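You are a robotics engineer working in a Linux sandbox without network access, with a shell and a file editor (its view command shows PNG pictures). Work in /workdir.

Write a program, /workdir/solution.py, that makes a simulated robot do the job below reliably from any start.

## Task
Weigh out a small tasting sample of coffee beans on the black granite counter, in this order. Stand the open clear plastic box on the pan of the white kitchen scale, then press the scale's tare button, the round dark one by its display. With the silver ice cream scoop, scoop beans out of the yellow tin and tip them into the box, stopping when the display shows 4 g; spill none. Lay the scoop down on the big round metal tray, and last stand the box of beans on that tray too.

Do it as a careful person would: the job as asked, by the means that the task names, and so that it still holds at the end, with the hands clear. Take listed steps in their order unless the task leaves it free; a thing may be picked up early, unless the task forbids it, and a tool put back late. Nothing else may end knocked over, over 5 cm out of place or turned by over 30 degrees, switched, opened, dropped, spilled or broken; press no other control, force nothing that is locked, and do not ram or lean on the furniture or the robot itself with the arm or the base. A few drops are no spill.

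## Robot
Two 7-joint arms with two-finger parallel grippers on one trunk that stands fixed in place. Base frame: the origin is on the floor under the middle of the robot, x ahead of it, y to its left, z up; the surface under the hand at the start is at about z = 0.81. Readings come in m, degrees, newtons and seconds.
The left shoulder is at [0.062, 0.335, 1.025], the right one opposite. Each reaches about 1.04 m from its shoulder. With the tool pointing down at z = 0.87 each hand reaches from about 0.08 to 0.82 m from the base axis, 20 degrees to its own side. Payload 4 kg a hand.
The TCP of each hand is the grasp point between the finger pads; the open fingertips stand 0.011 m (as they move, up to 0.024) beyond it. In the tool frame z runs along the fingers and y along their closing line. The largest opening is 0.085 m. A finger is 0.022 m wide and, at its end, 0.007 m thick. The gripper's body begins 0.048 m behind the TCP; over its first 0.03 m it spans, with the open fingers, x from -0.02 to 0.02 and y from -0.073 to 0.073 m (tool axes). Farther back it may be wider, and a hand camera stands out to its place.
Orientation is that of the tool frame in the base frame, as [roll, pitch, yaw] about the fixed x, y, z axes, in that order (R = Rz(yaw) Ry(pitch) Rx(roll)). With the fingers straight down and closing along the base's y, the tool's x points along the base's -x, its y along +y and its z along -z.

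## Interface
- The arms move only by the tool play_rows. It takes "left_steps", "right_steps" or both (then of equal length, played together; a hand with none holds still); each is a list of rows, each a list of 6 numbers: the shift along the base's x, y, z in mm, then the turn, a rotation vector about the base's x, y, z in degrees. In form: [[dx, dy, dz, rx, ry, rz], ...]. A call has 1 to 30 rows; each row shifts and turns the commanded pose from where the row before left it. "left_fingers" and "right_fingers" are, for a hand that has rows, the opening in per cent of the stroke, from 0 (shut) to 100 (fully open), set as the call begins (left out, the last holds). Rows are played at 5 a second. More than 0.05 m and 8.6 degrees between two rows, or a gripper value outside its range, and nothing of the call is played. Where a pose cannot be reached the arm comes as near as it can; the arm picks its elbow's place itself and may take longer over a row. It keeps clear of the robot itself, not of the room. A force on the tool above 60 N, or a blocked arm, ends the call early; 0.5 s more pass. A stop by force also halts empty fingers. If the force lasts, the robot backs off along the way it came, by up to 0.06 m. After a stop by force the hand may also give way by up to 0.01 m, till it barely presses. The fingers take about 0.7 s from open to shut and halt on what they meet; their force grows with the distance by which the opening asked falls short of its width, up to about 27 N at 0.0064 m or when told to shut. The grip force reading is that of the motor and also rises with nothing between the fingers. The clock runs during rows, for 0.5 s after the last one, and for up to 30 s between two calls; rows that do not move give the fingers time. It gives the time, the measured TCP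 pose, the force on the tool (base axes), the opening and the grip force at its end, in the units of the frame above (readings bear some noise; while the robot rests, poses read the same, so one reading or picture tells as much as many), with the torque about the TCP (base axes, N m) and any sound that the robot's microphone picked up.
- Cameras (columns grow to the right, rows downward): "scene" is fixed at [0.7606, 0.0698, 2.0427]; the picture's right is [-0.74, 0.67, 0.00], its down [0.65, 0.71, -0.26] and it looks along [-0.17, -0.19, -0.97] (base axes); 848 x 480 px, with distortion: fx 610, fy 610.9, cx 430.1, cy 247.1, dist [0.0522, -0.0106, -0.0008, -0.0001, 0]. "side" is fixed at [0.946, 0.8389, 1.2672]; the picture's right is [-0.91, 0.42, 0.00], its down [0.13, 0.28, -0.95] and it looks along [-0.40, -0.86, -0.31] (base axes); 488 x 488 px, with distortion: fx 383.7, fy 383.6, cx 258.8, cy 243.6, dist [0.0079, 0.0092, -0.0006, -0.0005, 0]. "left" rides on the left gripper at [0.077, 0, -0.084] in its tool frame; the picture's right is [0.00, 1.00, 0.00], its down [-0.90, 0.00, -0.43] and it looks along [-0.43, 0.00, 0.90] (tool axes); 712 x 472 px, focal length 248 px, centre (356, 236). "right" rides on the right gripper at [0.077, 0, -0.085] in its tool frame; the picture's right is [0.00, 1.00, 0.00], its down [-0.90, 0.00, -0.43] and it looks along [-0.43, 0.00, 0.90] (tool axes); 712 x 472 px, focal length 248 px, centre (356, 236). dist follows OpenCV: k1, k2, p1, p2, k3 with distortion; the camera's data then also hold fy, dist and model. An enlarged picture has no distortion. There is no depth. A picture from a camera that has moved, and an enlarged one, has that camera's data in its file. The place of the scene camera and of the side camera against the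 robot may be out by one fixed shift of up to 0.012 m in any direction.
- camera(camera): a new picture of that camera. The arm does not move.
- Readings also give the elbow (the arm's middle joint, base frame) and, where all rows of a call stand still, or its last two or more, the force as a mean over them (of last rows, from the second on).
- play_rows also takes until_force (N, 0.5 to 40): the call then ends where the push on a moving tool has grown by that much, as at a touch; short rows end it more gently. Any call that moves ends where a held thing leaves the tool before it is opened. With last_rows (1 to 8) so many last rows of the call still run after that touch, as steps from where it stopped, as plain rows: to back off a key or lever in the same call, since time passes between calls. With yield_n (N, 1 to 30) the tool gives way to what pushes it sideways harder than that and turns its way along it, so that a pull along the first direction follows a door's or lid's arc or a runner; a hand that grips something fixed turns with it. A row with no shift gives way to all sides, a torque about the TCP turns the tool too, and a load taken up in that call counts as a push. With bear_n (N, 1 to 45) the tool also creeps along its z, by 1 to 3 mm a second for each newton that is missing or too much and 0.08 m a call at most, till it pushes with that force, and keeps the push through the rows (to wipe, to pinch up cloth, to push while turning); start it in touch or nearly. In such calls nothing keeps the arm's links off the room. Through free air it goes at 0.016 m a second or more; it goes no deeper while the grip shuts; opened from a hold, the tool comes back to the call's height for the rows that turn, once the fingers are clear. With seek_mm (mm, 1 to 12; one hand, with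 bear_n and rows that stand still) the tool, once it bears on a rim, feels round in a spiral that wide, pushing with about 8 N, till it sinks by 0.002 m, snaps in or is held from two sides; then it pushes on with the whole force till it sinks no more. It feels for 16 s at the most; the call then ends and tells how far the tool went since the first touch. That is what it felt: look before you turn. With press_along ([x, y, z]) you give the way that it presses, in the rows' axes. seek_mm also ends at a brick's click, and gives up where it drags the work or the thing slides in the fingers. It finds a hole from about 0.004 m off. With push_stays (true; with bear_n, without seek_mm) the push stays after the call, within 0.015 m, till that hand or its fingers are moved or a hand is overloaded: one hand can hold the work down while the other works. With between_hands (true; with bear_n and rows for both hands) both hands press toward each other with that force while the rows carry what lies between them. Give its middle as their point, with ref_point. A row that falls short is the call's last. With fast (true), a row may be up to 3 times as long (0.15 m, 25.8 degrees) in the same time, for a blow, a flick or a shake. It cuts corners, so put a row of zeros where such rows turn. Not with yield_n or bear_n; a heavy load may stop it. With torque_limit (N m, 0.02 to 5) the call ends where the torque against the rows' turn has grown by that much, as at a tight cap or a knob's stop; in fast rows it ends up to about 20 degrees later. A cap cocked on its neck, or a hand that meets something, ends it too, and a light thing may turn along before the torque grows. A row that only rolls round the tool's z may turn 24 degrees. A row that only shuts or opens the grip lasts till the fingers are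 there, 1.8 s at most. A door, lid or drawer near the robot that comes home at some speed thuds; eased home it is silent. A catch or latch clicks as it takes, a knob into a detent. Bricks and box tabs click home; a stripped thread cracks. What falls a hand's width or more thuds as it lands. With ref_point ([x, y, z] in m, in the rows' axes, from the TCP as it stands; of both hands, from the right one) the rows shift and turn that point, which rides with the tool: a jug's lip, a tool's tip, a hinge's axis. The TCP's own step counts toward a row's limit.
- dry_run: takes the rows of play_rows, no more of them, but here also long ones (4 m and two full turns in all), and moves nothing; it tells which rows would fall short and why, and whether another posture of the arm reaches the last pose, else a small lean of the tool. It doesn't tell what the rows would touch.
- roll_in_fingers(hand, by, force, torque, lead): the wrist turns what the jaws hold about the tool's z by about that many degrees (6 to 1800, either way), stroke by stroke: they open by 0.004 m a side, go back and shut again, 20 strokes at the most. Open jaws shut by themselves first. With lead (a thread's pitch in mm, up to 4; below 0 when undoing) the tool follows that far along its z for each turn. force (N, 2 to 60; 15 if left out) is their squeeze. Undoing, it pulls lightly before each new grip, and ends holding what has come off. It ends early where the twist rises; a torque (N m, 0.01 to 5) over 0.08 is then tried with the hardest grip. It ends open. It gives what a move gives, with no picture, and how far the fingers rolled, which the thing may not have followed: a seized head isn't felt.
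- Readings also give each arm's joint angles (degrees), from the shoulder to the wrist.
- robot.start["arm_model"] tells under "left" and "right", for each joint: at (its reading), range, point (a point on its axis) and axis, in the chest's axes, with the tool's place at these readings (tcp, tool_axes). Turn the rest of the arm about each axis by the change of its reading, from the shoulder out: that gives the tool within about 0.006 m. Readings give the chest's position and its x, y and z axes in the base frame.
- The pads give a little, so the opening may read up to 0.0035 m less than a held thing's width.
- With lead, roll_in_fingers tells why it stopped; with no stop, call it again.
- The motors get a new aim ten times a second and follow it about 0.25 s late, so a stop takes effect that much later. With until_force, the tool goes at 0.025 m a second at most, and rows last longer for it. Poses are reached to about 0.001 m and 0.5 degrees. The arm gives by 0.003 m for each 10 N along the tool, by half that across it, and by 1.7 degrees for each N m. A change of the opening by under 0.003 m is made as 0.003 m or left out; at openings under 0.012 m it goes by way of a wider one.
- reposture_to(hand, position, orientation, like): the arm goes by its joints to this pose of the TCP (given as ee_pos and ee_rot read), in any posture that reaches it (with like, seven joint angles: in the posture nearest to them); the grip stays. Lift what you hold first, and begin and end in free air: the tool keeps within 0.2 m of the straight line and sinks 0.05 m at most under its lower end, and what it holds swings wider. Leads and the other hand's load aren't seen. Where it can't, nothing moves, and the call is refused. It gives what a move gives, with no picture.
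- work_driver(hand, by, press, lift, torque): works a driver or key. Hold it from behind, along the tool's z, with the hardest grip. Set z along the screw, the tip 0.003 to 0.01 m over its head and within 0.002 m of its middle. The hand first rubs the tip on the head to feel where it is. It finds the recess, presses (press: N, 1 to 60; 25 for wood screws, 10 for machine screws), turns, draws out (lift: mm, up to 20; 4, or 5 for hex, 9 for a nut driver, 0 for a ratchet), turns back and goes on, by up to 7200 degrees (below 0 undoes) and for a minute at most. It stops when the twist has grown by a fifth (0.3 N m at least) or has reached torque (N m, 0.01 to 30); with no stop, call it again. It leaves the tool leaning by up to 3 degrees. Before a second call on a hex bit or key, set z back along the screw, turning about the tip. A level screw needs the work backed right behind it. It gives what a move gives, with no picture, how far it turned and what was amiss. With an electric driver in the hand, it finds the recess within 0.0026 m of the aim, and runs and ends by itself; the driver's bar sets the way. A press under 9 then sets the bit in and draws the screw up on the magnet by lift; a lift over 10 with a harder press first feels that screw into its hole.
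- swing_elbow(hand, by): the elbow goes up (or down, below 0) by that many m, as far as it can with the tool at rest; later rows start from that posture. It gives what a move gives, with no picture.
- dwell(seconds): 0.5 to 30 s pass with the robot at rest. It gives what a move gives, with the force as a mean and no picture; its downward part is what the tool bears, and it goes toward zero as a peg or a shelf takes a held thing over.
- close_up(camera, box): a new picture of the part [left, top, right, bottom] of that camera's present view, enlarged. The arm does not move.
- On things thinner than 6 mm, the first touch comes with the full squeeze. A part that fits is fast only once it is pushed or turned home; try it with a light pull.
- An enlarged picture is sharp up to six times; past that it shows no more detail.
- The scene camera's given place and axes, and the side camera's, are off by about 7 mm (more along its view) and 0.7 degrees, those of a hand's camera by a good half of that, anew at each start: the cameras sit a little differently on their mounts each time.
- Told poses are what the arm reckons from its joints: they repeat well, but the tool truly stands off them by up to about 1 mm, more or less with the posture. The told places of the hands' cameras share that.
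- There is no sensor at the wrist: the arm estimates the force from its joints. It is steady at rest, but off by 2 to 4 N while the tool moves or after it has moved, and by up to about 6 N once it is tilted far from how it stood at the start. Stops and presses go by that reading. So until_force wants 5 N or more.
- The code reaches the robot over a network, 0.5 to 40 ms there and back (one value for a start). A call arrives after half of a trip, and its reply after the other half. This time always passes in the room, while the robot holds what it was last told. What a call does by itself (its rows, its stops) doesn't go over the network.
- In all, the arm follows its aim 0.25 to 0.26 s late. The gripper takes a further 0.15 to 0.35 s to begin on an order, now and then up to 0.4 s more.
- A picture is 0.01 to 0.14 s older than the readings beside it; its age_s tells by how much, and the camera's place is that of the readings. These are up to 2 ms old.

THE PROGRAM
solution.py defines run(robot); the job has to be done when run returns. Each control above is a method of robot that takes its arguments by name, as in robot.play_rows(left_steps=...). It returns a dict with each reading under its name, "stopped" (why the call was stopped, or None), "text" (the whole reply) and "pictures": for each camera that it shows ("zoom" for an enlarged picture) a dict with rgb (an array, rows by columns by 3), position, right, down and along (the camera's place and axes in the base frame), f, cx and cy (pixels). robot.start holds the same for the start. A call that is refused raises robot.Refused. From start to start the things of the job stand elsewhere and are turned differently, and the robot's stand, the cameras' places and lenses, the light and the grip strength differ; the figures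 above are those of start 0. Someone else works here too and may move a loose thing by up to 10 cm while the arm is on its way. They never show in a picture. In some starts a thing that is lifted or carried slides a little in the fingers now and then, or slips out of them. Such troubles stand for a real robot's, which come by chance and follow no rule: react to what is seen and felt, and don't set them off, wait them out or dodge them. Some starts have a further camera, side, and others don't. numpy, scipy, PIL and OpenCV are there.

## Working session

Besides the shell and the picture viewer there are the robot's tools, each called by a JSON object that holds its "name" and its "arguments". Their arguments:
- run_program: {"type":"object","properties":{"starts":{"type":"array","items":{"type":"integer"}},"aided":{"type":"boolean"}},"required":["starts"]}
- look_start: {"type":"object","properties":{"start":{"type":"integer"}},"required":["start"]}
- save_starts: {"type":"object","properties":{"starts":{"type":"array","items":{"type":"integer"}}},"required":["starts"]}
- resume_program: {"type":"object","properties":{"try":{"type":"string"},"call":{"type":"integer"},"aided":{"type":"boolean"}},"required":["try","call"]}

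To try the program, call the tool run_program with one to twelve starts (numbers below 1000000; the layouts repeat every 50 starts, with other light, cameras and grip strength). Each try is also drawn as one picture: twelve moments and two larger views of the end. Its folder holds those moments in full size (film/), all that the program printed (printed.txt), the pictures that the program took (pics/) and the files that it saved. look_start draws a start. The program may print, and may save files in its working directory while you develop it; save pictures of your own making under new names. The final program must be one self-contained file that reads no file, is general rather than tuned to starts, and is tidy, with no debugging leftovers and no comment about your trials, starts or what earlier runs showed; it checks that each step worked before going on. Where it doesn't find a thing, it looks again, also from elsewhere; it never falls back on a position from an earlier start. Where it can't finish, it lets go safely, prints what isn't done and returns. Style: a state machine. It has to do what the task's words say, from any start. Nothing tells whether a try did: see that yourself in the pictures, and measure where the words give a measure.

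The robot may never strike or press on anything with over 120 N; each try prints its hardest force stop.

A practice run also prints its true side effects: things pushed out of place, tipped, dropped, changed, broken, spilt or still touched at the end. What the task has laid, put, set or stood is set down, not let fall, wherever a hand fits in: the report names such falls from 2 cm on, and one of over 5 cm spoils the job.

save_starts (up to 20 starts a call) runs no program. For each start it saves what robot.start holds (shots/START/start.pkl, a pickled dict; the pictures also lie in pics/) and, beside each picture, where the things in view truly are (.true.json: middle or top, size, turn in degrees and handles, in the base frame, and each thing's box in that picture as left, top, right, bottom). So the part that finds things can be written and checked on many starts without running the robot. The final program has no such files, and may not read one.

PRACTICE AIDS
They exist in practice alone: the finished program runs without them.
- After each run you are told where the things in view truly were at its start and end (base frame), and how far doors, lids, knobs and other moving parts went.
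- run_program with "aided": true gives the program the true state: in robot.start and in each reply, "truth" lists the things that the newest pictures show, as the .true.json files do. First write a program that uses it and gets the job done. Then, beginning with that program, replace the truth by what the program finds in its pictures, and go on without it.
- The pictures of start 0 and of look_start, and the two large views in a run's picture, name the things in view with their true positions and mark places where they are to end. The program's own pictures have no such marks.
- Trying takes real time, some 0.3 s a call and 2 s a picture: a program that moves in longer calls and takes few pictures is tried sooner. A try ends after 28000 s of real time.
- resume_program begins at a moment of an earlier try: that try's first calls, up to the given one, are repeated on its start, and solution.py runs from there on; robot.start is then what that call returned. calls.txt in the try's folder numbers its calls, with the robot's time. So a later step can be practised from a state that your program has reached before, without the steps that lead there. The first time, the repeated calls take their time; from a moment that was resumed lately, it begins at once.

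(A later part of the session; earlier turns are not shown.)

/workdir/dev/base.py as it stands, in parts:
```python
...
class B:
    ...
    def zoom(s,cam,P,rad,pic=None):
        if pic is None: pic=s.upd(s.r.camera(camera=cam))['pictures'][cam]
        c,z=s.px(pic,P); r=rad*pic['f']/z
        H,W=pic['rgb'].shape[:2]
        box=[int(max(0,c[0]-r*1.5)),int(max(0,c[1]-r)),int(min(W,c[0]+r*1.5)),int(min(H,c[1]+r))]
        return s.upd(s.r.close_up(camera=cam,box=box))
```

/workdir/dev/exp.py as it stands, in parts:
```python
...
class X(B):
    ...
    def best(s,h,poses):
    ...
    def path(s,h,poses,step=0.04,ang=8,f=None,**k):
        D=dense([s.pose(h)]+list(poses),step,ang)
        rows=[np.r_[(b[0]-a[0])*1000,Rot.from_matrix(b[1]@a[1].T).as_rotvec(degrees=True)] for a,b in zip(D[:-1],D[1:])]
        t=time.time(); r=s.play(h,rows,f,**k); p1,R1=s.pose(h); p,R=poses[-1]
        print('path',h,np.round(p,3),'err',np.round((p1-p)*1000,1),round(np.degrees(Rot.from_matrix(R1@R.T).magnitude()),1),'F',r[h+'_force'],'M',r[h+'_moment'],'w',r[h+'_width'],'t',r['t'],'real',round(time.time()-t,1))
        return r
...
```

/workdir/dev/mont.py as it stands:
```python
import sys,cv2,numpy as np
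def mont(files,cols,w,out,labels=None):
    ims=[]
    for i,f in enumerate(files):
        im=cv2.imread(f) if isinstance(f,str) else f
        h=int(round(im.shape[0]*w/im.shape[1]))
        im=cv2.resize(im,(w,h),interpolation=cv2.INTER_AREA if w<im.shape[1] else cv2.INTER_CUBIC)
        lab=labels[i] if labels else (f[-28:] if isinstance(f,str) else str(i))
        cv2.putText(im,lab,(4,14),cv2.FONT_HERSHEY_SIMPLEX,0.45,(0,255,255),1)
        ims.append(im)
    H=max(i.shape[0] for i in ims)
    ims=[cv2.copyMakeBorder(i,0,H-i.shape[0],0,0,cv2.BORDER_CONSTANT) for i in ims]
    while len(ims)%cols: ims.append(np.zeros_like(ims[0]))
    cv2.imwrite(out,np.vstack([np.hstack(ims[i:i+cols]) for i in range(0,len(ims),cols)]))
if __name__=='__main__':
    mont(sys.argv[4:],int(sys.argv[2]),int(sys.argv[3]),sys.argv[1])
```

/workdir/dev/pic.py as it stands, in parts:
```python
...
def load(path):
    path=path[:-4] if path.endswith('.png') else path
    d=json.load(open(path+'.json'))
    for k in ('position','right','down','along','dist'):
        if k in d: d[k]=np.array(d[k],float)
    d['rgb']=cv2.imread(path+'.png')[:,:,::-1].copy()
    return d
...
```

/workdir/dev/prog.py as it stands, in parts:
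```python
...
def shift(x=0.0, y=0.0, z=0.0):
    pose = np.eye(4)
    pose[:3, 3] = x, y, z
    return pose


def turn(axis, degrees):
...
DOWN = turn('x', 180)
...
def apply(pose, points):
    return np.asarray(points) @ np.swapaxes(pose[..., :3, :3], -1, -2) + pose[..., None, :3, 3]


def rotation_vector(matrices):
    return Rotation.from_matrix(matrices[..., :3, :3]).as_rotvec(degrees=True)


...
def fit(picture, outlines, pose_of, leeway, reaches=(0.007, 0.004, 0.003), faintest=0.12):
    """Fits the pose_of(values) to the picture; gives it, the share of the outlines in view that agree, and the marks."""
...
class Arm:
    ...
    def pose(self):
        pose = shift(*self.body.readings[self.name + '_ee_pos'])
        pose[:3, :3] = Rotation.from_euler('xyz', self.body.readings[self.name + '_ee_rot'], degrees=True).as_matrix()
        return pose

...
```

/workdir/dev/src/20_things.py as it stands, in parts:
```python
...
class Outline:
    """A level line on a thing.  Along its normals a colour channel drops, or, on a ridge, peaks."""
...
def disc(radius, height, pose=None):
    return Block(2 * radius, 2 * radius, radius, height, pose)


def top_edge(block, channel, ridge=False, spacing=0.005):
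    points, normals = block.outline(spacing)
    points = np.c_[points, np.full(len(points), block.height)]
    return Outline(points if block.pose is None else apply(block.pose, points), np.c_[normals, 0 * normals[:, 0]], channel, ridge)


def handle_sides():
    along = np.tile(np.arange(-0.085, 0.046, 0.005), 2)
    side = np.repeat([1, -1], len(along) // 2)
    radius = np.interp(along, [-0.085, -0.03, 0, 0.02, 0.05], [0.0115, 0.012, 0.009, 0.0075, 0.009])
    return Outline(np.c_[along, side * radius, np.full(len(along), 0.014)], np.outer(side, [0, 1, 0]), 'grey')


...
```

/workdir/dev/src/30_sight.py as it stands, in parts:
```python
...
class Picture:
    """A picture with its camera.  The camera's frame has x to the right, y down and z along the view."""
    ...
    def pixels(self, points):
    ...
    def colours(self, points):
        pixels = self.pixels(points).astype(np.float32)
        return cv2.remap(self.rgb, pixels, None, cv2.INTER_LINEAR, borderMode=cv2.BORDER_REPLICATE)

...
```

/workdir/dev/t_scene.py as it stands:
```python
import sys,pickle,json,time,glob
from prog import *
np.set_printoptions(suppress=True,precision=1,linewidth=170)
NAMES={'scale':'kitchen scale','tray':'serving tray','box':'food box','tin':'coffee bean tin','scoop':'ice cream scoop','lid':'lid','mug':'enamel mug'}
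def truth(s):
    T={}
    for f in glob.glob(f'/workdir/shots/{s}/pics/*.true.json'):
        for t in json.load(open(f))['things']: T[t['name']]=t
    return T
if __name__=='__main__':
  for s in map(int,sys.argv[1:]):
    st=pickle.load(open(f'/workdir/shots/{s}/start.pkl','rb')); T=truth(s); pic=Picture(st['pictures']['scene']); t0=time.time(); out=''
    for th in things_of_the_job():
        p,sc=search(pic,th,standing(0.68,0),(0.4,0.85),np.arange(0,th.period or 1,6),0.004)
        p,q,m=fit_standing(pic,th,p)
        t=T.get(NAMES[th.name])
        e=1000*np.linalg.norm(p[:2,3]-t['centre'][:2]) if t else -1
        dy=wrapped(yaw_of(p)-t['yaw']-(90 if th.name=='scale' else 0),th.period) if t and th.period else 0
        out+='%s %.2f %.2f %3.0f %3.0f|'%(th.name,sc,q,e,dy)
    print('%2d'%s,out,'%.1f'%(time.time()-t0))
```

```bash
cd /workdir/dev; cat > mkdigits.py <<'E'
import pickle,re,cv2,numpy as np
def glyphs(rgb):
    grey=cv2.GaussianBlur(rgb.mean(-1),(0,0),1); ink=(np.percentile(grey,70)-grey)/(np.percentile(grey,70)-np.percentile(grey,2))
    n,lab,st,_=cv2.connectedComponentsWithStats((ink>0.5).astype(np.uint8))
    return [cv2.resize((lab==i)[y:y+h,x:x+w].astype(np.float32),(6,9),interpolation=cv2.INTER_AREA) for x,y,w,h,a,i in sorted((*st[i],i) for i in range(1,n)) if a>150]
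D=pickle.load(open('/tmp/disp2.pkl','rb'))
labs='0 80 0 0 0 3 3 6 6 6 8 0 3 4 0 2 0 4 9'.split(); G={}
for (f,im),l in zip(D,labs):
    g=glyphs(im); assert len(g)==len(l)+1,(l,len(g))
    for c,x in zip(l+'g',g): G.setdefault(c,[]).append(x)
paths={'1':'M129 0V209H478V1170L140 959V1180L493 1409H759V209H1082V0Z','7':'M1049 1186Q954 1036 869.5 895Q785 754 722 611.5Q659 469 622.5 318.5Q586 168 586 0H293Q293 176 339 340.5Q385 505 472 675.5Q559 846 788 1178H88V1409H1049Z','5':'M1082 469Q1082 245 942.5 112.5Q803 -20 560 -20Q348 -20 220.5 75.5Q93 171 63 352L344 375Q366 285 422 244Q478 203 563 203Q668 203 730.5 270Q793 337 793 463Q793 574 734 640.5Q675 707 569 707Q452 707 378 616H104L153 1409H1000V1200H408L385 844Q487 934 640 934Q841 934 961.5 809Q1082 684 1082 469Z'}
for c,p in paths.items():
    P=[]
    for k,a in re.findall('([A-Z])([^A-Z]*)',p):
        v=[float(x) for x in a.split()]
        if k in 'ML': P.append(v)
        if k=='V': P.append([P[-1][0],v[0]])
        if k=='H': P.append([v[0],P[-1][1]])
        if k=='Q':
            a0=np.array(P[-1]); P+=[list((1-t)**2*a0+2*t*(1-t)*np.array(v[:2])+t*t*np.array(v[2:])) for t in np.linspace(0,1,6)]
    im=np.full((90,80,3),200,np.uint8); cv2.fillPoly(im,[np.round((np.array(P)*[1,-1]/23+[10,75])*16).astype(np.int32)],(20,20,20),cv2.LINE_AA,4)
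    G[c]=glyphs(im.astype(np.float32))
T={c:np.round(9*np.mean(G[c],0)).astype(int) for c in sorted(G)}
for c,t in T.items(): print("    '%s': '%s',"%(c,' '.join(''.join(map(str,r)) for r in t)))
for c in G:
    for x in G[c][:4]:
        s=sorted((round(float(np.abs(x-T[k]/9).mean()),3),k) for k in T); print(c,s[:2],end=' ')
    print()
E
python mkdigits.py
```

```text
    '0': '058960 495594 780088 970069 970069 970069 780087 495594 059850',
    '1': '049900 699900 517900 007900 007900 007900 007900 448944 999999',
    '2': '168861 795696 550098 000396 003881 039810 297000 895444 999999',
    '3': '169961 695597 330088 002594 008971 001287 540069 795598 169972',
    '4': '001880 005990 019890 065590 281590 661691 899999 111691 000480',
    '5': '599995 595442 690100 798981 795697 000089 440089 796796 169960',
    '6': '058971 495485 780000 975651 996696 970069 870069 495597 058861',
    '7': '999999 555698 000493 001970 006920 019700 049400 069300 079200',
    '8': '169971 693496 780087 395593 189981 781187 960079 793397 279971',
    '9': '169950 794594 960087 960088 795699 167588 000087 783593 279940',
    'g': '179768 693299 870069 970059 780089 497799 024269 372287 169971',
0 [(0.038, '0'), (0.165, '6')] 0 [(0.053, '0'), (0.162, '9')] 0 [(0.026, '0'), (0.161, '6')] 0 [(0.045, '0'), (0.16, '6')] 
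g [(0.052, 'g'), (0.172, '9')] g [(0.048, 'g'), (0.167, '9')] g [(0.035, 'g'), (0.173, '9')] g [(0.043, 'g'), (0.177, '9')] 
8 [(0.031, '8'), (0.171, '3')] 8 [(0.029, '8'), (0.154, '3')] 
3 [(0.031, '3'), (0.159, '8')] 3 [(0.026, '3'), (0.16, '8')] 3 [(0.022, '3'), (0.157, '8')] 
6 [(0.021, '6'), (0.157, '0')] 6 [(0.02, '6'), (0.158, '0')] 6 [(0.032, '6'), (0.157, '0')] 
4 [(0.021, '4'), (0.404, '8')] 4 [(0.018, '4'), (0.41, '8')] 
2 [(0.021, '2'), (0.237, '3')] 
9 [(0.02, '9'), (0.175, '0')] 
1 [(0.013, '1'), (0.322, '2')] 
7 [(0.013, '7'), (0.316, '2')] 
5 [(0.016, '5'), (0.175, '6')] 
```

```bash
cd /workdir/dev; cat > t_hand.py <<'E'
import sys; sys.path.insert(0,'/workdir/dev')
from t_scene import *
import pic as P
from mont import mont
MOUNT=shift(0.077,0,-0.0845); MOUNT[:3,:3]=Rotation.from_matrix(np.transpose([[0,1,0],[-0.9026,0,-0.43],[-0.43,0,0.9026]])).as_matrix()
G0=shift(-0.055,0,0.020)@turn('y',-60)@DOWN
def inhand(pic,outl):
    tool=pic.pose@np.linalg.inv(MOUNT); best=None
    for p0 in range(-6,19,3):
        def pose_of(v): return tool@turn('y',-(p0+v[0]))@np.linalg.inv(G0)@shift(v[1],v[2],0.014)@turn('x',v[3])@shift(z=-0.014)
        p,q,m=fit(pic,outl,pose_of,[5,0.008,0.004,3],(0.006,0.003,0.002))
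        if best is None or q>best[1]: best=p,q,m
    p,q,m=best; d=G0@np.linalg.inv(tool)@p
    return p,q,m,rotation_vector(d),1000*(apply(d,[[0.072,0,0.021]])[0]-[0.072,0,0.021])
ims=[]
for run in sys.argv[1:]:
    for f in sorted(glob.glob(run+'/pics/*zoom.png')):
        pic=Picture(P.load(f)); tool=pic.pose@np.linalg.inv(MOUNT)
        c=pic.pixels(apply(tool@np.linalg.inv(G0),[[0.072,0,0.021]]))[0]
        if pic.focal[0]<700 or not (abs(c[0]-pic.rgb.shape[1]/2)<60 and 0<c[1]<pic.rgb.shape[0]): continue
        im=(255*(pic.rgb[...,::-1]/255)**0.7).astype(np.uint8).copy()
        for outl,col in (([top_edge(disc(0.0243,0.021,shift(0.072)),'bright',False,0.003)],(0,255,0)),([top_edge(disc(0.0238,0.021,shift(0.072)),'bright',True,0.003)],(0,0,255))):
            t0=time.time(); p,q,m,r,d=inhand(pic,outl)
            print(f[-26:],'%.2f'%q,r,d,end=' | ')
            for u in pic.pixels(apply(p,outl[0].points[::2])): cv2.circle(im,tuple(np.round(u).astype(int).tolist()),3,col,-1)
        print('%.2f'%(time.time()-t0)); ims.append(im)
mont(ims[:20],5,340,'/tmp/m.png')
E
python t_hand.py ../runs/013_start213 ../runs/013_start263 ../runs/012_start163
```

```text
start213/pics/025_zoom.png 0.83 [ 1.4 -0.2  0. ] [-0.   2.2  0.5] | start213/pics/025_zoom.png 0.94 [ 0.6  0.6 -0. ] [ 3.   2.9 -1.3] | 0.14
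start213/pics/027_zoom.png 0.85 [ 1.2  0.1 -0. ] [ 1.3  2.4 -0.2] | start213/pics/027_zoom.png 0.94 [ 0.7  0.6 -0. ] [ 3.   2.9 -1.3] | 0.13
start213/pics/029_zoom.png 0.52 [-0.9  1.2  0. ] [ 2.   1.  -2.7] | start213/pics/029_zoom.png 0.92 [-1.3 -0.2 -0. ] [0.1 3.  0.4] | 0.11
start213/pics/082_zoom.png 0.60 [-1.7 -0.7 -0. ] [-2.   1.1  1.5] | start213/pics/082_zoom.png 0.73 [ 0.9 -0.4  0. ] [-1.2  1.2  0.9] | 0.14
start213/pics/092_zoom.png 0.90 [ 0.7 -0.3  0. ] [0.5 2.4 0.6] | start213/pics/092_zoom.png 1.00 [ 0.4  0.5 -0. ] [ 3.4  2.8 -1.2] | 0.15
start213/pics/094_zoom.png 0.83 [ 0.7 -0.4  0. ] [-0.3  2.2  1. ] | start213/pics/094_zoom.png 1.00 [-0.1  0.5  0. ] [ 3.3  2.8 -1.2] | 0.15
start213/pics/097_zoom.png 0.69 [-6.3 -0.3 -0. ] [-1.  -1.2  0.6] | start213/pics/097_zoom.png 0.98 [-1.7 -0.1 -0. ] [0.6 2.7 0.3] | 0.13
start213/pics/151_zoom.png 0.62 [ 0.8  2.4 -0. ] [-1.7  1.3 -5.2] | start213/pics/151_zoom.png 0.69 [ 0.6  2.3 -0. ] [-1.3  0.8 -5.1] | 0.11
start213/pics/157_zoom.png 0.81 [ 1.1  3.  -0. ] [ 0.8  3.4 -6.8] | start213/pics/157_zoom.png 0.98 [ 2.8  3.4 -0.1] [ 2.4  2.3 -7.7] | 0.12
start263/pics/024_zoom.png 0.79 [ 0.5  6.5 -0. ] [  3.2  -0.6 -14.9] | start263/pics/024_zoom.png 0.92 [ 0.1  6.6 -0. ] [  3.2  -0.4 -15. ] | 0.15
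start263/pics/026_zoom.png 0.87 [ 0.7  6.2 -0. ] [  2.4  -0.6 -14. ] | start263/pics/026_zoom.png 0.98 [ 0.2  6.4 -0. ] [  2.8  -0.4 -14.5] | 0.13
start263/pics/029_zoom.png 0.73 [-0.1 10.3  0. ] [  4.2  -0.5 -23.9] | start263/pics/029_zoom.png 0.98 [ 0.2  9.2 -0. ] [  2.9   0.4 -20.9] | 0.13
start263/pics/083_zoom.png 0.63 [ 0.6  9.4 -0. ] [  3.5  -1.  -21.6] | start263/pics/083_zoom.png 0.75 [-0.1  9.   0. ] [  2.7  -1.5 -20.6] | 0.12
start263/pics/093_zoom.png 0.71 [ 0.9  9.9 -0.1] [ -3.7   0.5 -21.5] | start263/pics/093_zoom.png 0.79 [ 0.8 14.1 -0.1] [  8.4  -0.7 -33.9] | 0.14
start263/pics/095_zoom.png 0.79 [-1.   9.7  0.1] [ -4.9  -2.5 -20.8] | start263/pics/095_zoom.png 0.77 [ 0.3 14.  -0. ] [  8.3  -0.9 -33.8] | 0.15
start263/pics/098_zoom.png 0.79 [-3.4  8.5  0.3] [ -7.   -1.5 -18. ] | start263/pics/098_zoom.png 0.94 [-0.7 10.7  0.1] [ -1.2  -0.4 -23.7] | 0.13
start263/pics/152_zoom.png 0.73 [ 0.3  9.9 -0. ] [ -3.   -2.  -21.7] | start263/pics/152_zoom.png 0.83 [-0.  10.6  0. ] [ -0.5  -1.4 -23.6] | 0.12
start263/pics/158_zoom.png 0.90 [ 0.2 10.3 -0. ] [ -1.6  -0.3 -22.8] | start263/pics/158_zoom.png 0.96 [ 2.9  9.7 -0.2] [ -2.5  -0.  -21.3] | 0.13
start163/pics/028_zoom.png 0.87 [-0.2 -1.3 -0. ] [-3.1  2.5  2.9] | start163/pics/028_zoom.png 0.98 [-0.6 -1.  -0. ] [-2.1  2.2  2.3] | 0.17
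start163/pics/030_zoom.png 0.90 [ 0.7 -1.5  0. ] [-3.7  1.5  3.1] | start163/pics/030_zoom.png 0.98 [-0.6 -0.8 -0. ] [-1.5  1.9  1.8] | 0.14
start163/pics/032_zoom.png 0.92 [ 0.8 -1.5  0. ] [-3.7  1.6  3.1] | start163/pics/032_zoom.png 1.00 [-0.7 -0.8 -0. ] [-1.5  1.9  1.8] | 0.15
start163/pics/035_zoom.png 0.73 [ 0.3 -1.7  0. ] [-4.   2.7  3.6] | start163/pics/035_zoom.png 0.90 [ 0.2  0.1 -0. ] [ 1.8  1.8 -0.3] | 0.13
start163/pics/037_zoom.png 0.98 [-0.2 -1.3 -0. ] [-2.7  1.9  2.9] | start163/pics/037_zoom.png 0.96 [-0.1 -0.2 -0. ] [0.  1.9 0.4] | 0.15
start163/pics/042_zoom.png 0.79 [-0.4 -1.4 -0. ] [-3.9  2.5  2.9] | start163/pics/042_zoom.png 1.00 [-1.  -0.9 -0. ] [-2.1  1.7  1.9] | 0.12
start163/pics/046_zoom.png 0.83 [ 1.  -1.4  0. ] [-3.9  2.8  2.9] | start163/pics/046_zoom.png 1.00 [-1.7 -0.4 -0. ] [0.  1.7 1. ] | 0.14
start163/pics/050_zoom.png 0.81 [ 0.9 -1.2  0. ] [-3.6  2.9  2.5] | start163/pics/050_zoom.png 1.00 [-0.3 -0.7 -0. ] [-1.4  1.7  1.6] | 0.14
start163/pics/055_zoom.png 0.77 [ 0.5 -1.1  0. ] [-3.5  3.   2.4] | start163/pics/055_zoom.png 1.00 [ 1.1 -0.2  0. ] [-0.3  2.2  0.5] | 0.13
start163/pics/059_zoom.png 0.77 [ 0.8 -1.1  0. ] [-3.3  3.1  2.4] | start163/pics/059_zoom.png 1.00 [ 1.2 -0.2  0. ] [-0.2  2.1  0.4] | 0.14
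start163/pics/063_zoom.png 0.73 [ 1.  -1.4  0. ] [-3.9  3.   3. ] | start163/pics/063_zoom.png 0.94 [ 0.8 -0.3  0. ] [-0.7  2.1  0.7] | 0.13
start163/pics/068_zoom.png 0.73 [ 1.2 -1.5  0. ] [-4.2  3.   3.2] | start163/pics/068_zoom.png 0.94 [ 1.9 -0.3  0. ] [-0.1  1.7  0.6] | 0.14
start163/pics/072_zoom.png 0.79 [ 0.9 -1.3  0. ] [-3.2  3.   2.7] | start163/pics/072_zoom.png 0.94 [ 0.4 -1.   0. ] [-1.8  1.   2.1] | 0.15
start163/pics/077_zoom.png 0.87 [-0.2 -1.  -0. ] [-2.3  3.   2.1] | start163/pics/077_zoom.png 0.85 [-0.5 -0.9 -0. ] [-1.9  3.1  1.9] | 0.14
```

View /tmp/m.png

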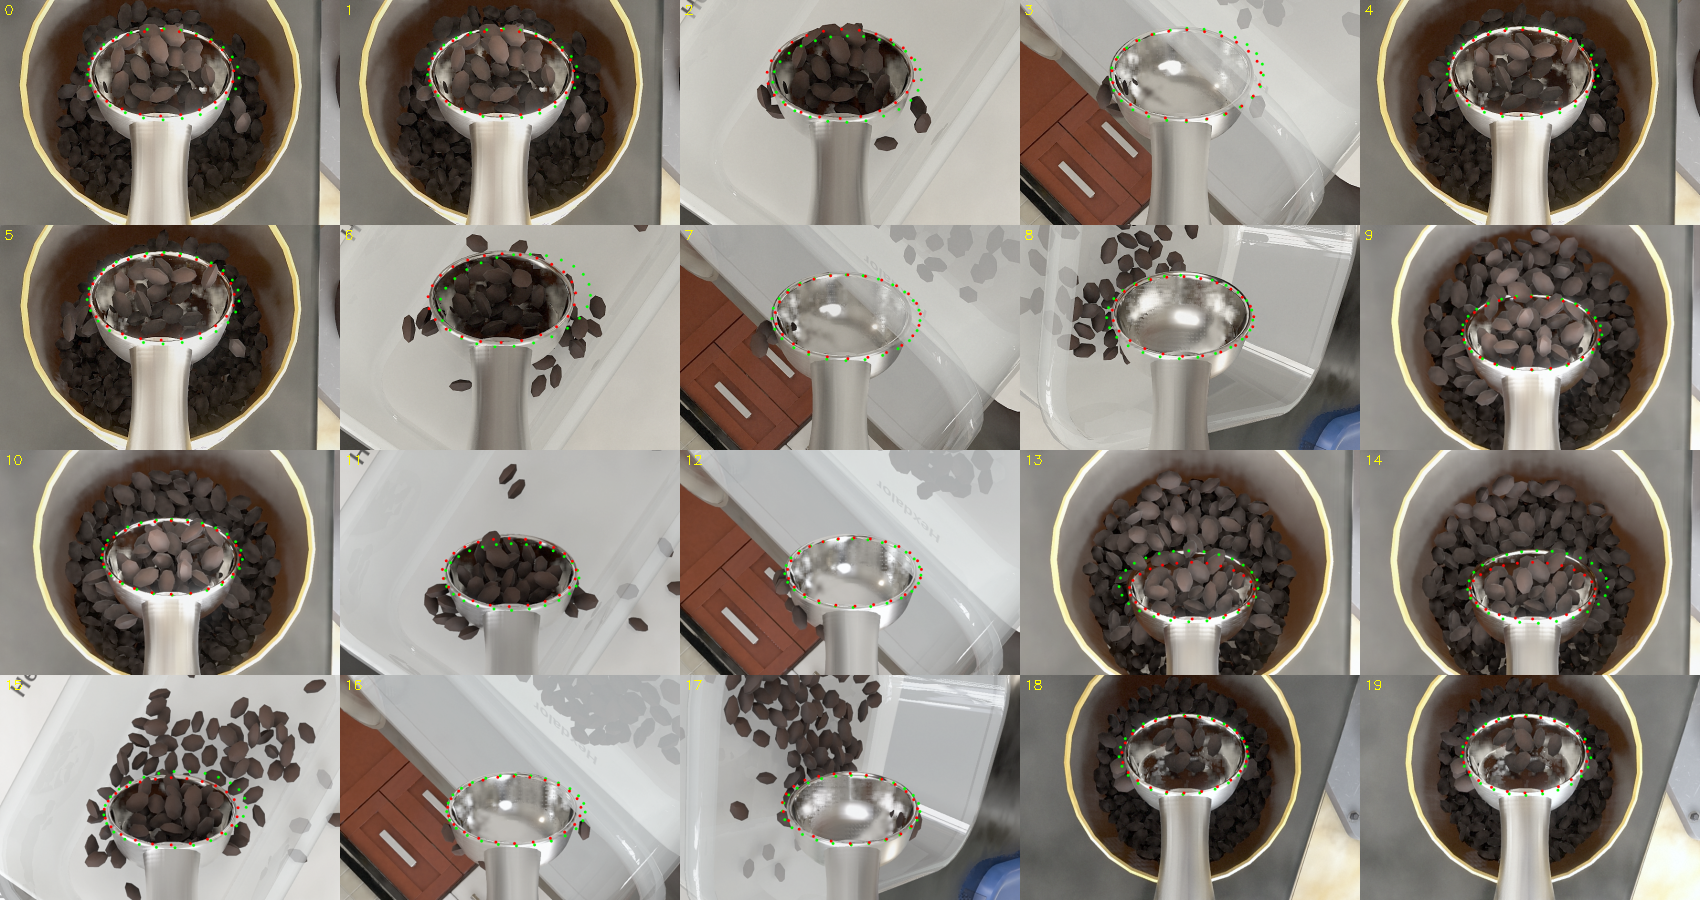

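```bash
cd /workdir/dev; cat > t_hand.py <<'E'
import sys; sys.path.insert(0,'/workdir/dev')
from t_scene import *
import pic as P
from mont import mont
MOUNT=shift(0.077,0,-0.0845); MOUNT[:3,:3]=Rotation.from_matrix(np.transpose([[0,1,0],[-0.9026,0,-0.43],[-0.43,0,0.9026]])).as_matrix()
G0=shift(-0.055,0,0.020)@turn('y',-60)@DOWN
def inhand(pic,r):
    rim=top_edge(disc(r,0.021,shift(0.072)),'bright',True,0.003)
    tool=pic.pose@np.linalg.inv(MOUNT)
    piv=np.array([tool@turn('y',-a)@np.linalg.inv(G0) for a in np.arange(-8,30,0.5)])
    sl=np.array([shift(u,v) for u in np.arange(-0.015,0.0151,0.003) for v in np.arange(-0.0045,0.0046,0.0015)])
    poses=(piv[:,None]@sl).reshape(-1,4,4)
    I=[pic.colours(apply(poses,rim.points+o*rim.normals)).mean(-1) for o in (-0.002,0,0.002)]
    sc=np.tanh(2*(I[1]-np.maximum(I[0],I[2]))/(I[1]+20)).mean(1)
    g=poses[sc.argmax()]
    p,q,m=fit(pic,[rim],lambda v:g@shift(*v),[0.003,0.001,0.002],(0.002,0.0015))
    d=G0@np.linalg.inv(tool)@p
    return p,q,sc.max(),rim,rotation_vector(d),1000*(apply(d,[[0.072,0,0.021]])[0]-[0.072,0,0.021])
ims=[]
for run in sys.argv[1:]:
    for f in sorted(glob.glob(run+'/pics/*zoom.png'))[:70]:
        pic=Picture(P.load(f)); tool=pic.pose@np.linalg.inv(MOUNT)
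        c=pic.pixels(apply(tool@np.linalg.inv(G0),[[0.072,0,0.021]]))[0]
        if pic.focal[0]<700 or not (abs(c[0]-pic.rgb.shape[1]/2)<60 and 0<c[1]<pic.rgb.shape[0]): continue
        print(f[-26:-9],end=' ')
        for r in (0.0222,0.023,0.0238):
            t0=time.time(); p,q,sc,rim,rv,d=inhand(pic,r)
            print('%.2f %.2f %4.1f'%(sc,q,rv[1]),d,end=' | ')
        print('%.2f'%(time.time()-t0))
E
python t_hand.py ../runs/013_start213 ../runs/013_start263 ../runs/012_start63
```

```text
start213/pics/025 0.36 0.94 -2.0 [-4.6  2.7  3.6] | 0.23 0.94 -1.0 [0.2 2.9 0.4] | 0.13 0.90  0.0 [ 4.8  2.9 -2.8] | 0.06
start213/pics/027 0.36 0.94 -2.0 [-4.6  2.7  3.6] | 0.22 0.92 -1.0 [0.1 2.8 0.4] | 0.16 0.90 -0.0 [ 4.7  2.9 -2.7] | 0.06
start213/pics/029 0.04 0.58 -6.5 [-10.    2.5   8.6] | 0.05 0.50 -5.5 [-9.7  1.7  8.4] | 0.10 0.67 -2.5 [-6.4  1.4  5.5] | 0.05
start213/pics/082 0.13 0.50  2.0 [ 4.1  3.2 -5.3] | 0.08 0.42 -5.5 [-11.    1.    9.6] | 0.10 0.46 -2.5 [-2.7  0.7  2.6] | 0.06
start213/pics/092 0.45 1.00 -2.0 [-4.4  2.7  3.7] | 0.30 1.00 -1.0 [0.4 2.8 0.5] | 0.17 0.85  1.5 [ 8.3  3.  -3.3] | 0.06
start213/pics/094 0.46 1.00 -2.0 [-4.4  2.6  3.7] | 0.28 1.00 -0.5 [0.1 2.7 0.8] | 0.16 0.81  1.5 [ 7.7  2.8 -3.3] | 0.06
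start213/pics/097 0.07 0.62 -7.5 [-12.2   2.8  11.2] | 0.05 0.92 -4.0 [-4.8  2.5  4.4] | 0.06 0.52 -6.0 [-11.6   1.   11.2] | 0.06
start213/pics/151 0.05 0.40 -3.5 [-15.    1.3   6.7] | 0.09 0.40 -2.5 [-11.6   1.3   4.3] | 0.05 0.42 -0.0 [-6.6  1.4 -0. ] | 0.06
start213/pics/157 0.07 0.96  2.0 [-0.2  3.1 -5.5] | 0.02 1.00  0.5 [-1.4  2.3 -4.3] | 0.04 0.98  2.5 [ 3.4  2.2 -7.8] | 0.07
start263/pics/024 0.03 0.67  8.0 [ 13.3  -0.  -19.6] | 0.05 0.94  5.0 [  0.2  -0.4 -12.9] | -0.05 0.37 24.0 [-13.3  -4.1 -48.8] | 0.06
start263/pics/026 0.14 0.79  8.0 [ 13.1  -0.6 -19.2] | 0.05 0.98  5.0 [ -0.2  -0.4 -12.4] | 0.02 0.96  5.5 [  4.9  -0.4 -16.1] | 0.06
start263/pics/029 0.10 0.71  3.5 [ -6.6   0.2 -12.5] | 0.04 0.44  1.5 [-11.2   0.5  -6.3] | 0.05 0.33  1.5 [-13.6  -1.8  -4.5] | 0.05
start263/pics/083 0.08 0.67  6.0 [ -4.9  -1.2 -14.3] | 0.03 0.75  8.0 [  0.7  -1.2 -19.1] | 0.06 0.54  6.0 [ -3.9  -2.7 -15. ] | 0.06
start263/pics/093 0.01 0.73 15.5 [  7.5  -1.4 -35.1] | -0.01 0.67 14.5 [  9.1  -1.1 -35.6] | 0.06 0.85 10.5 [  0.1  -0.5 -24.4] | 0.06
start263/pics/095 0.08 0.65  7.5 [-10.   -3.2 -16.7] | 0.07 0.77  9.0 [ -5.   -3.1 -20.5] | 0.07 0.88 10.5 [  1.1  -0.5 -25.4] | 0.06
start263/pics/098 0.14 0.94  9.0 [ -7.3  -0.  -18.9] | 0.05 0.98  9.0 [ -6.1  -0.7 -20.1] | 0.07 0.92  9.0 [ -2.5  -1.  -23.2] | 0.06
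start263/pics/152 0.06 0.83  9.5 [ -6.5  -1.3 -18.7] | 0.03 0.62  7.5 [ -6.8  -2.4 -18.3] | 0.04 0.73  9.5 [ -3.9  -2.6 -21.2] | 0.06
start263/pics/158 0.05 0.94  8.0 [ -7.1  -1.1 -18.7] | 0.04 0.96  8.5 [ -4.8  -2.2 -20. ] | 0.07 0.92 10.5 [  0.2  -1.4 -24.5] | 0.06
_start63/pics/028 0.13 0.94  1.5 [-8.4 -0.2 -3.7] | 0.10 0.96  3.5 [-3.3 -0.3 -8.1] | 0.06 0.92  4.5 [  1.4  -0.2 -11.2] | 0.06
_start63/pics/030 0.04 0.69  7.5 [  3.5  -0.7 -16.2] | 0.04 1.00  3.0 [-0.6 -0.7 -9.9] | 0.02 0.31 -3.0 [-5.7 -1.2  6.3] | 0.06
_start63/pics/035 0.01 0.73  0.5 [-12.    1.3  -1.2] | 0.03 0.73  1.5 [-7.5  1.4 -4.4] | -0.00 0.00 -7.0 [13.8  1.5 17.3] | 0.06
_start63/pics/045 0.15 0.85  0.5 [-6.8  0.2 -4.1] | 0.20 0.85  1.5 [-2.9  0.3 -6.9] | 0.16 0.77  3.0 [-2.4  0.9 -7.2] | 0.06
_start63/pics/047 0.23 1.00  2.5 [-4.6 -0.4 -6.1] | 0.11 0.73  9.5 [ 11.9  -0.3 -22.3] | 0.07 0.52  0.5 [-12.2   0.8  -3. ] | 0.06
_start63/pics/052 -0.01 0.10 26.5 [ -1.7  -1.  -61.5] | -0.02 0.31 -7.0 [-8.8  3.7 12.8] | -0.01 0.19 -1.5 [13.3 -3.2  2.2] | 0.06
_start63/pics/062 0.28 0.94  5.0 [ -2.8  -0.4 -13.4] | 0.14 0.73  9.0 [  4.3  -0.2 -20.8] | 0.11 0.77  6.0 [ -0.6   1.  -14.9] | 0.06
_start63/pics/064 0.17 0.90  5.0 [ -3.7  -0.3 -12.6] | 0.08 0.88  5.5 [ -2.2  -1.  -13.8] | 0.11 0.69 11.5 [ 13.   -0.1 -28.4] | 0.06
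_start63/pics/069 -0.00 0.19 -1.5 [10.5 -6.2  5. ] | -0.01 0.09 -7.0 [ 0.4  3.5 16. ] | 0.01 0.21 -2.0 [-8.3 -4.   3.7] | 0.06
```

```bash
cd /workdir/dev; cat > t_hand.py <<'E'
import sys; sys.path.insert(0,'/workdir/dev')
from t_scene import *
import pic as P
from mont import mont
MOUNT=shift(0.077,0,-0.0845); MOUNT[:3,:3]=Rotation.from_matrix(np.transpose([[0,1,0],[-0.9026,0,-0.43],[-0.43,0,0.9026]])).as_matrix()
G0=shift(-0.055,0,0.020)@turn('y',-60)@DOWN
def held_outline():
    around=np.arange(-144,145,6); normals=np.c_[np.cos(np.radians(around)),np.sin(np.radians(around)),0*around]
    radius=np.interp(np.abs(around),[85,100,120,144],[0.0237,0.023,0.0205,0.017]); height=np.interp(np.abs(around),[85,100,120,144],[0.021,0.014,0.0075,0.003])
    bowl=Outline(radius[:,None]*normals+np.c_[0.072+0*height,0*height,height],normals,'bright')
    near=np.arange(-60,61,6); n=np.c_[np.cos(np.radians(near)),np.sin(np.radians(near)),0*near]
    inner=Outline([0.072,0,0.021]-0.0222*n,n,'bright')
    h=handle_sides(); k=(h.points[:,0]>0)
    return [bowl,inner,Outline(h.points[k]*[1,1.05,1],h.normals[k],'bright')]
O=held_outline(); PT=np.vstack([o.points for o in O]); N=np.vstack([o.normals for o in O])
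def inhand(pic):
    tool=pic.pose@np.linalg.inv(MOUNT)
    piv=np.array([tool@turn('y',-a)@np.linalg.inv(G0) for a in np.arange(-8,30,0.5)])
    g=np.array([(u,v) for u in np.arange(-0.018,0.0181,0.003) for v in np.arange(-0.0045,0.0046,0.0015)])
    poses=(piv[:,None]@np.array([shift(*x) for x in g]))
    I=[pic.colours(apply(poses.reshape(-1,4,4),PT+o*N)).mean(-1) for o in (-0.001,0.0015)]
    sc=np.tanh(2*(I[0]-I[1])/(I[0]+I[1]+40)).mean(1).reshape(len(piv),-1)
    i,j=np.unravel_index((sc-3*np.abs(g[:,0])).argmax(),sc.shape)
    return poses[i,j],sc[i,j],i*0.5-8,1000*g[j],1000*g[np.unravel_index(sc.argmax(),sc.shape)[1]][0],sc.max()
ims=[]
for run in sys.argv[1:]:
    for f in sorted(glob.glob(run+'/pics/*zoom.png'))[:70]:
        pic=Picture(P.load(f)); tool=pic.pose@np.linalg.inv(MOUNT)
        c=pic.pixels(apply(tool@np.linalg.inv(G0),[[0.072,0,0.021]]))[0]
        if pic.focal[0]<700 or not (abs(c[0]-pic.rgb.shape[1]/2)<60 and 0<c[1]<pic.rgb.shape[0]): continue
        if np.median(pic.rgb[100:-100,250:-250])>110: continue
        p,sc,a,g,u,mx=inhand(pic); print(f[-26:-9],'%.2f'%sc,a,g,'free',round(u),'%.2f'%mx)
        im=(255*(pic.rgb[...,::-1]/255)**0.7).astype(np.uint8).copy()
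        for u in pic.pixels(apply(p,PT)): cv2.circle(im,tuple(np.round(u).astype(int).tolist()),2,(0,0,255),-1)
        ims.append(im[40:,150:-150])
mont(ims[:18],6,280,'/tmp/m.png')
E
python t_hand.py ../runs/013_start213 ../runs/013_start263 ../runs/012_start63 ../runs/012_start113 ../runs/011_start13
```

```text
start213/pics/025 0.58 -0.5 [-0.  3.] free 0 0.58
start213/pics/027 0.59 -0.5 [-0.  3.] free 0 0.59
start213/pics/029 0.18 -3.0 [-6.  3.] free -6 0.18
start213/pics/092 0.65 -0.5 [-0.  3.] free 0 0.65
start213/pics/094 0.66 -0.5 [-0.  3.] free 0 0.66
start213/pics/097 0.21 -1.5 [-3.  3.] free -3 0.21
start263/pics/024 0.39 5.5 [-0.  0.] free 15 0.42
start263/pics/026 0.49 5.5 [-0.  0.] free 12 0.49
start263/pics/029 0.21 13.5 [18.  -1.5] free 18 0.21
start263/pics/093 0.39 13.5 [9. 0.] free 12 0.39
start263/pics/095 0.40 9.5 [-3.  0.] free -3 0.40
start263/pics/098 0.31 9.5 [-3.  0.] free -3 0.31
_start63/pics/028 0.39 3.5 [-3.  0.] free -3 0.39
_start63/pics/030 0.25 3.5 [-3.  -1.5] free -3 0.25
_start63/pics/045 0.40 3.0 [-3.  0.] free -3 0.40
_start63/pics/047 0.26 3.0 [-3.  -1.5] free -3 0.26
_start63/pics/062 0.44 6.5 [-0.  0.] free 0 0.44
_start63/pics/064 0.20 17.5 [-0.   1.5] free 6 0.20
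start113/pics/030 0.48 0.5 [-3. -3.] free -3 0.48
start113/pics/032 0.46 0.0 [-6. -3.] free -6 0.46
start113/pics/035 0.24 3.0 [ 9.  -1.5] free 9 0.24
start113/pics/051 0.43 8.0 [ 6. -3.] free 18 0.43
start113/pics/053 0.38 5.0 [-0. -3.] free 18 0.41
start113/pics/056 0.24 3.5 [-6.  -4.5] free -6 0.24
start113/pics/072 0.41 6.5 [-0. -3.] free 0 0.41
start113/pics/074 0.44 8.0 [-0. -3.] free 0 0.44
start113/pics/077 0.23 7.0 [-3.  -4.5] free -6 0.23
_start13/pics/057 0.52 0.5 [-3.  -1.5] free -3 0.52
_start13/pics/064 0.39 6.0 [ 9.  -1.5] free 9 0.39
_start13/pics/067 0.43 2.5 [-0.  -1.5] free -3 0.43
_start13/pics/071 0.41 -1.5 [-9.  -1.5] free -9 0.41
```

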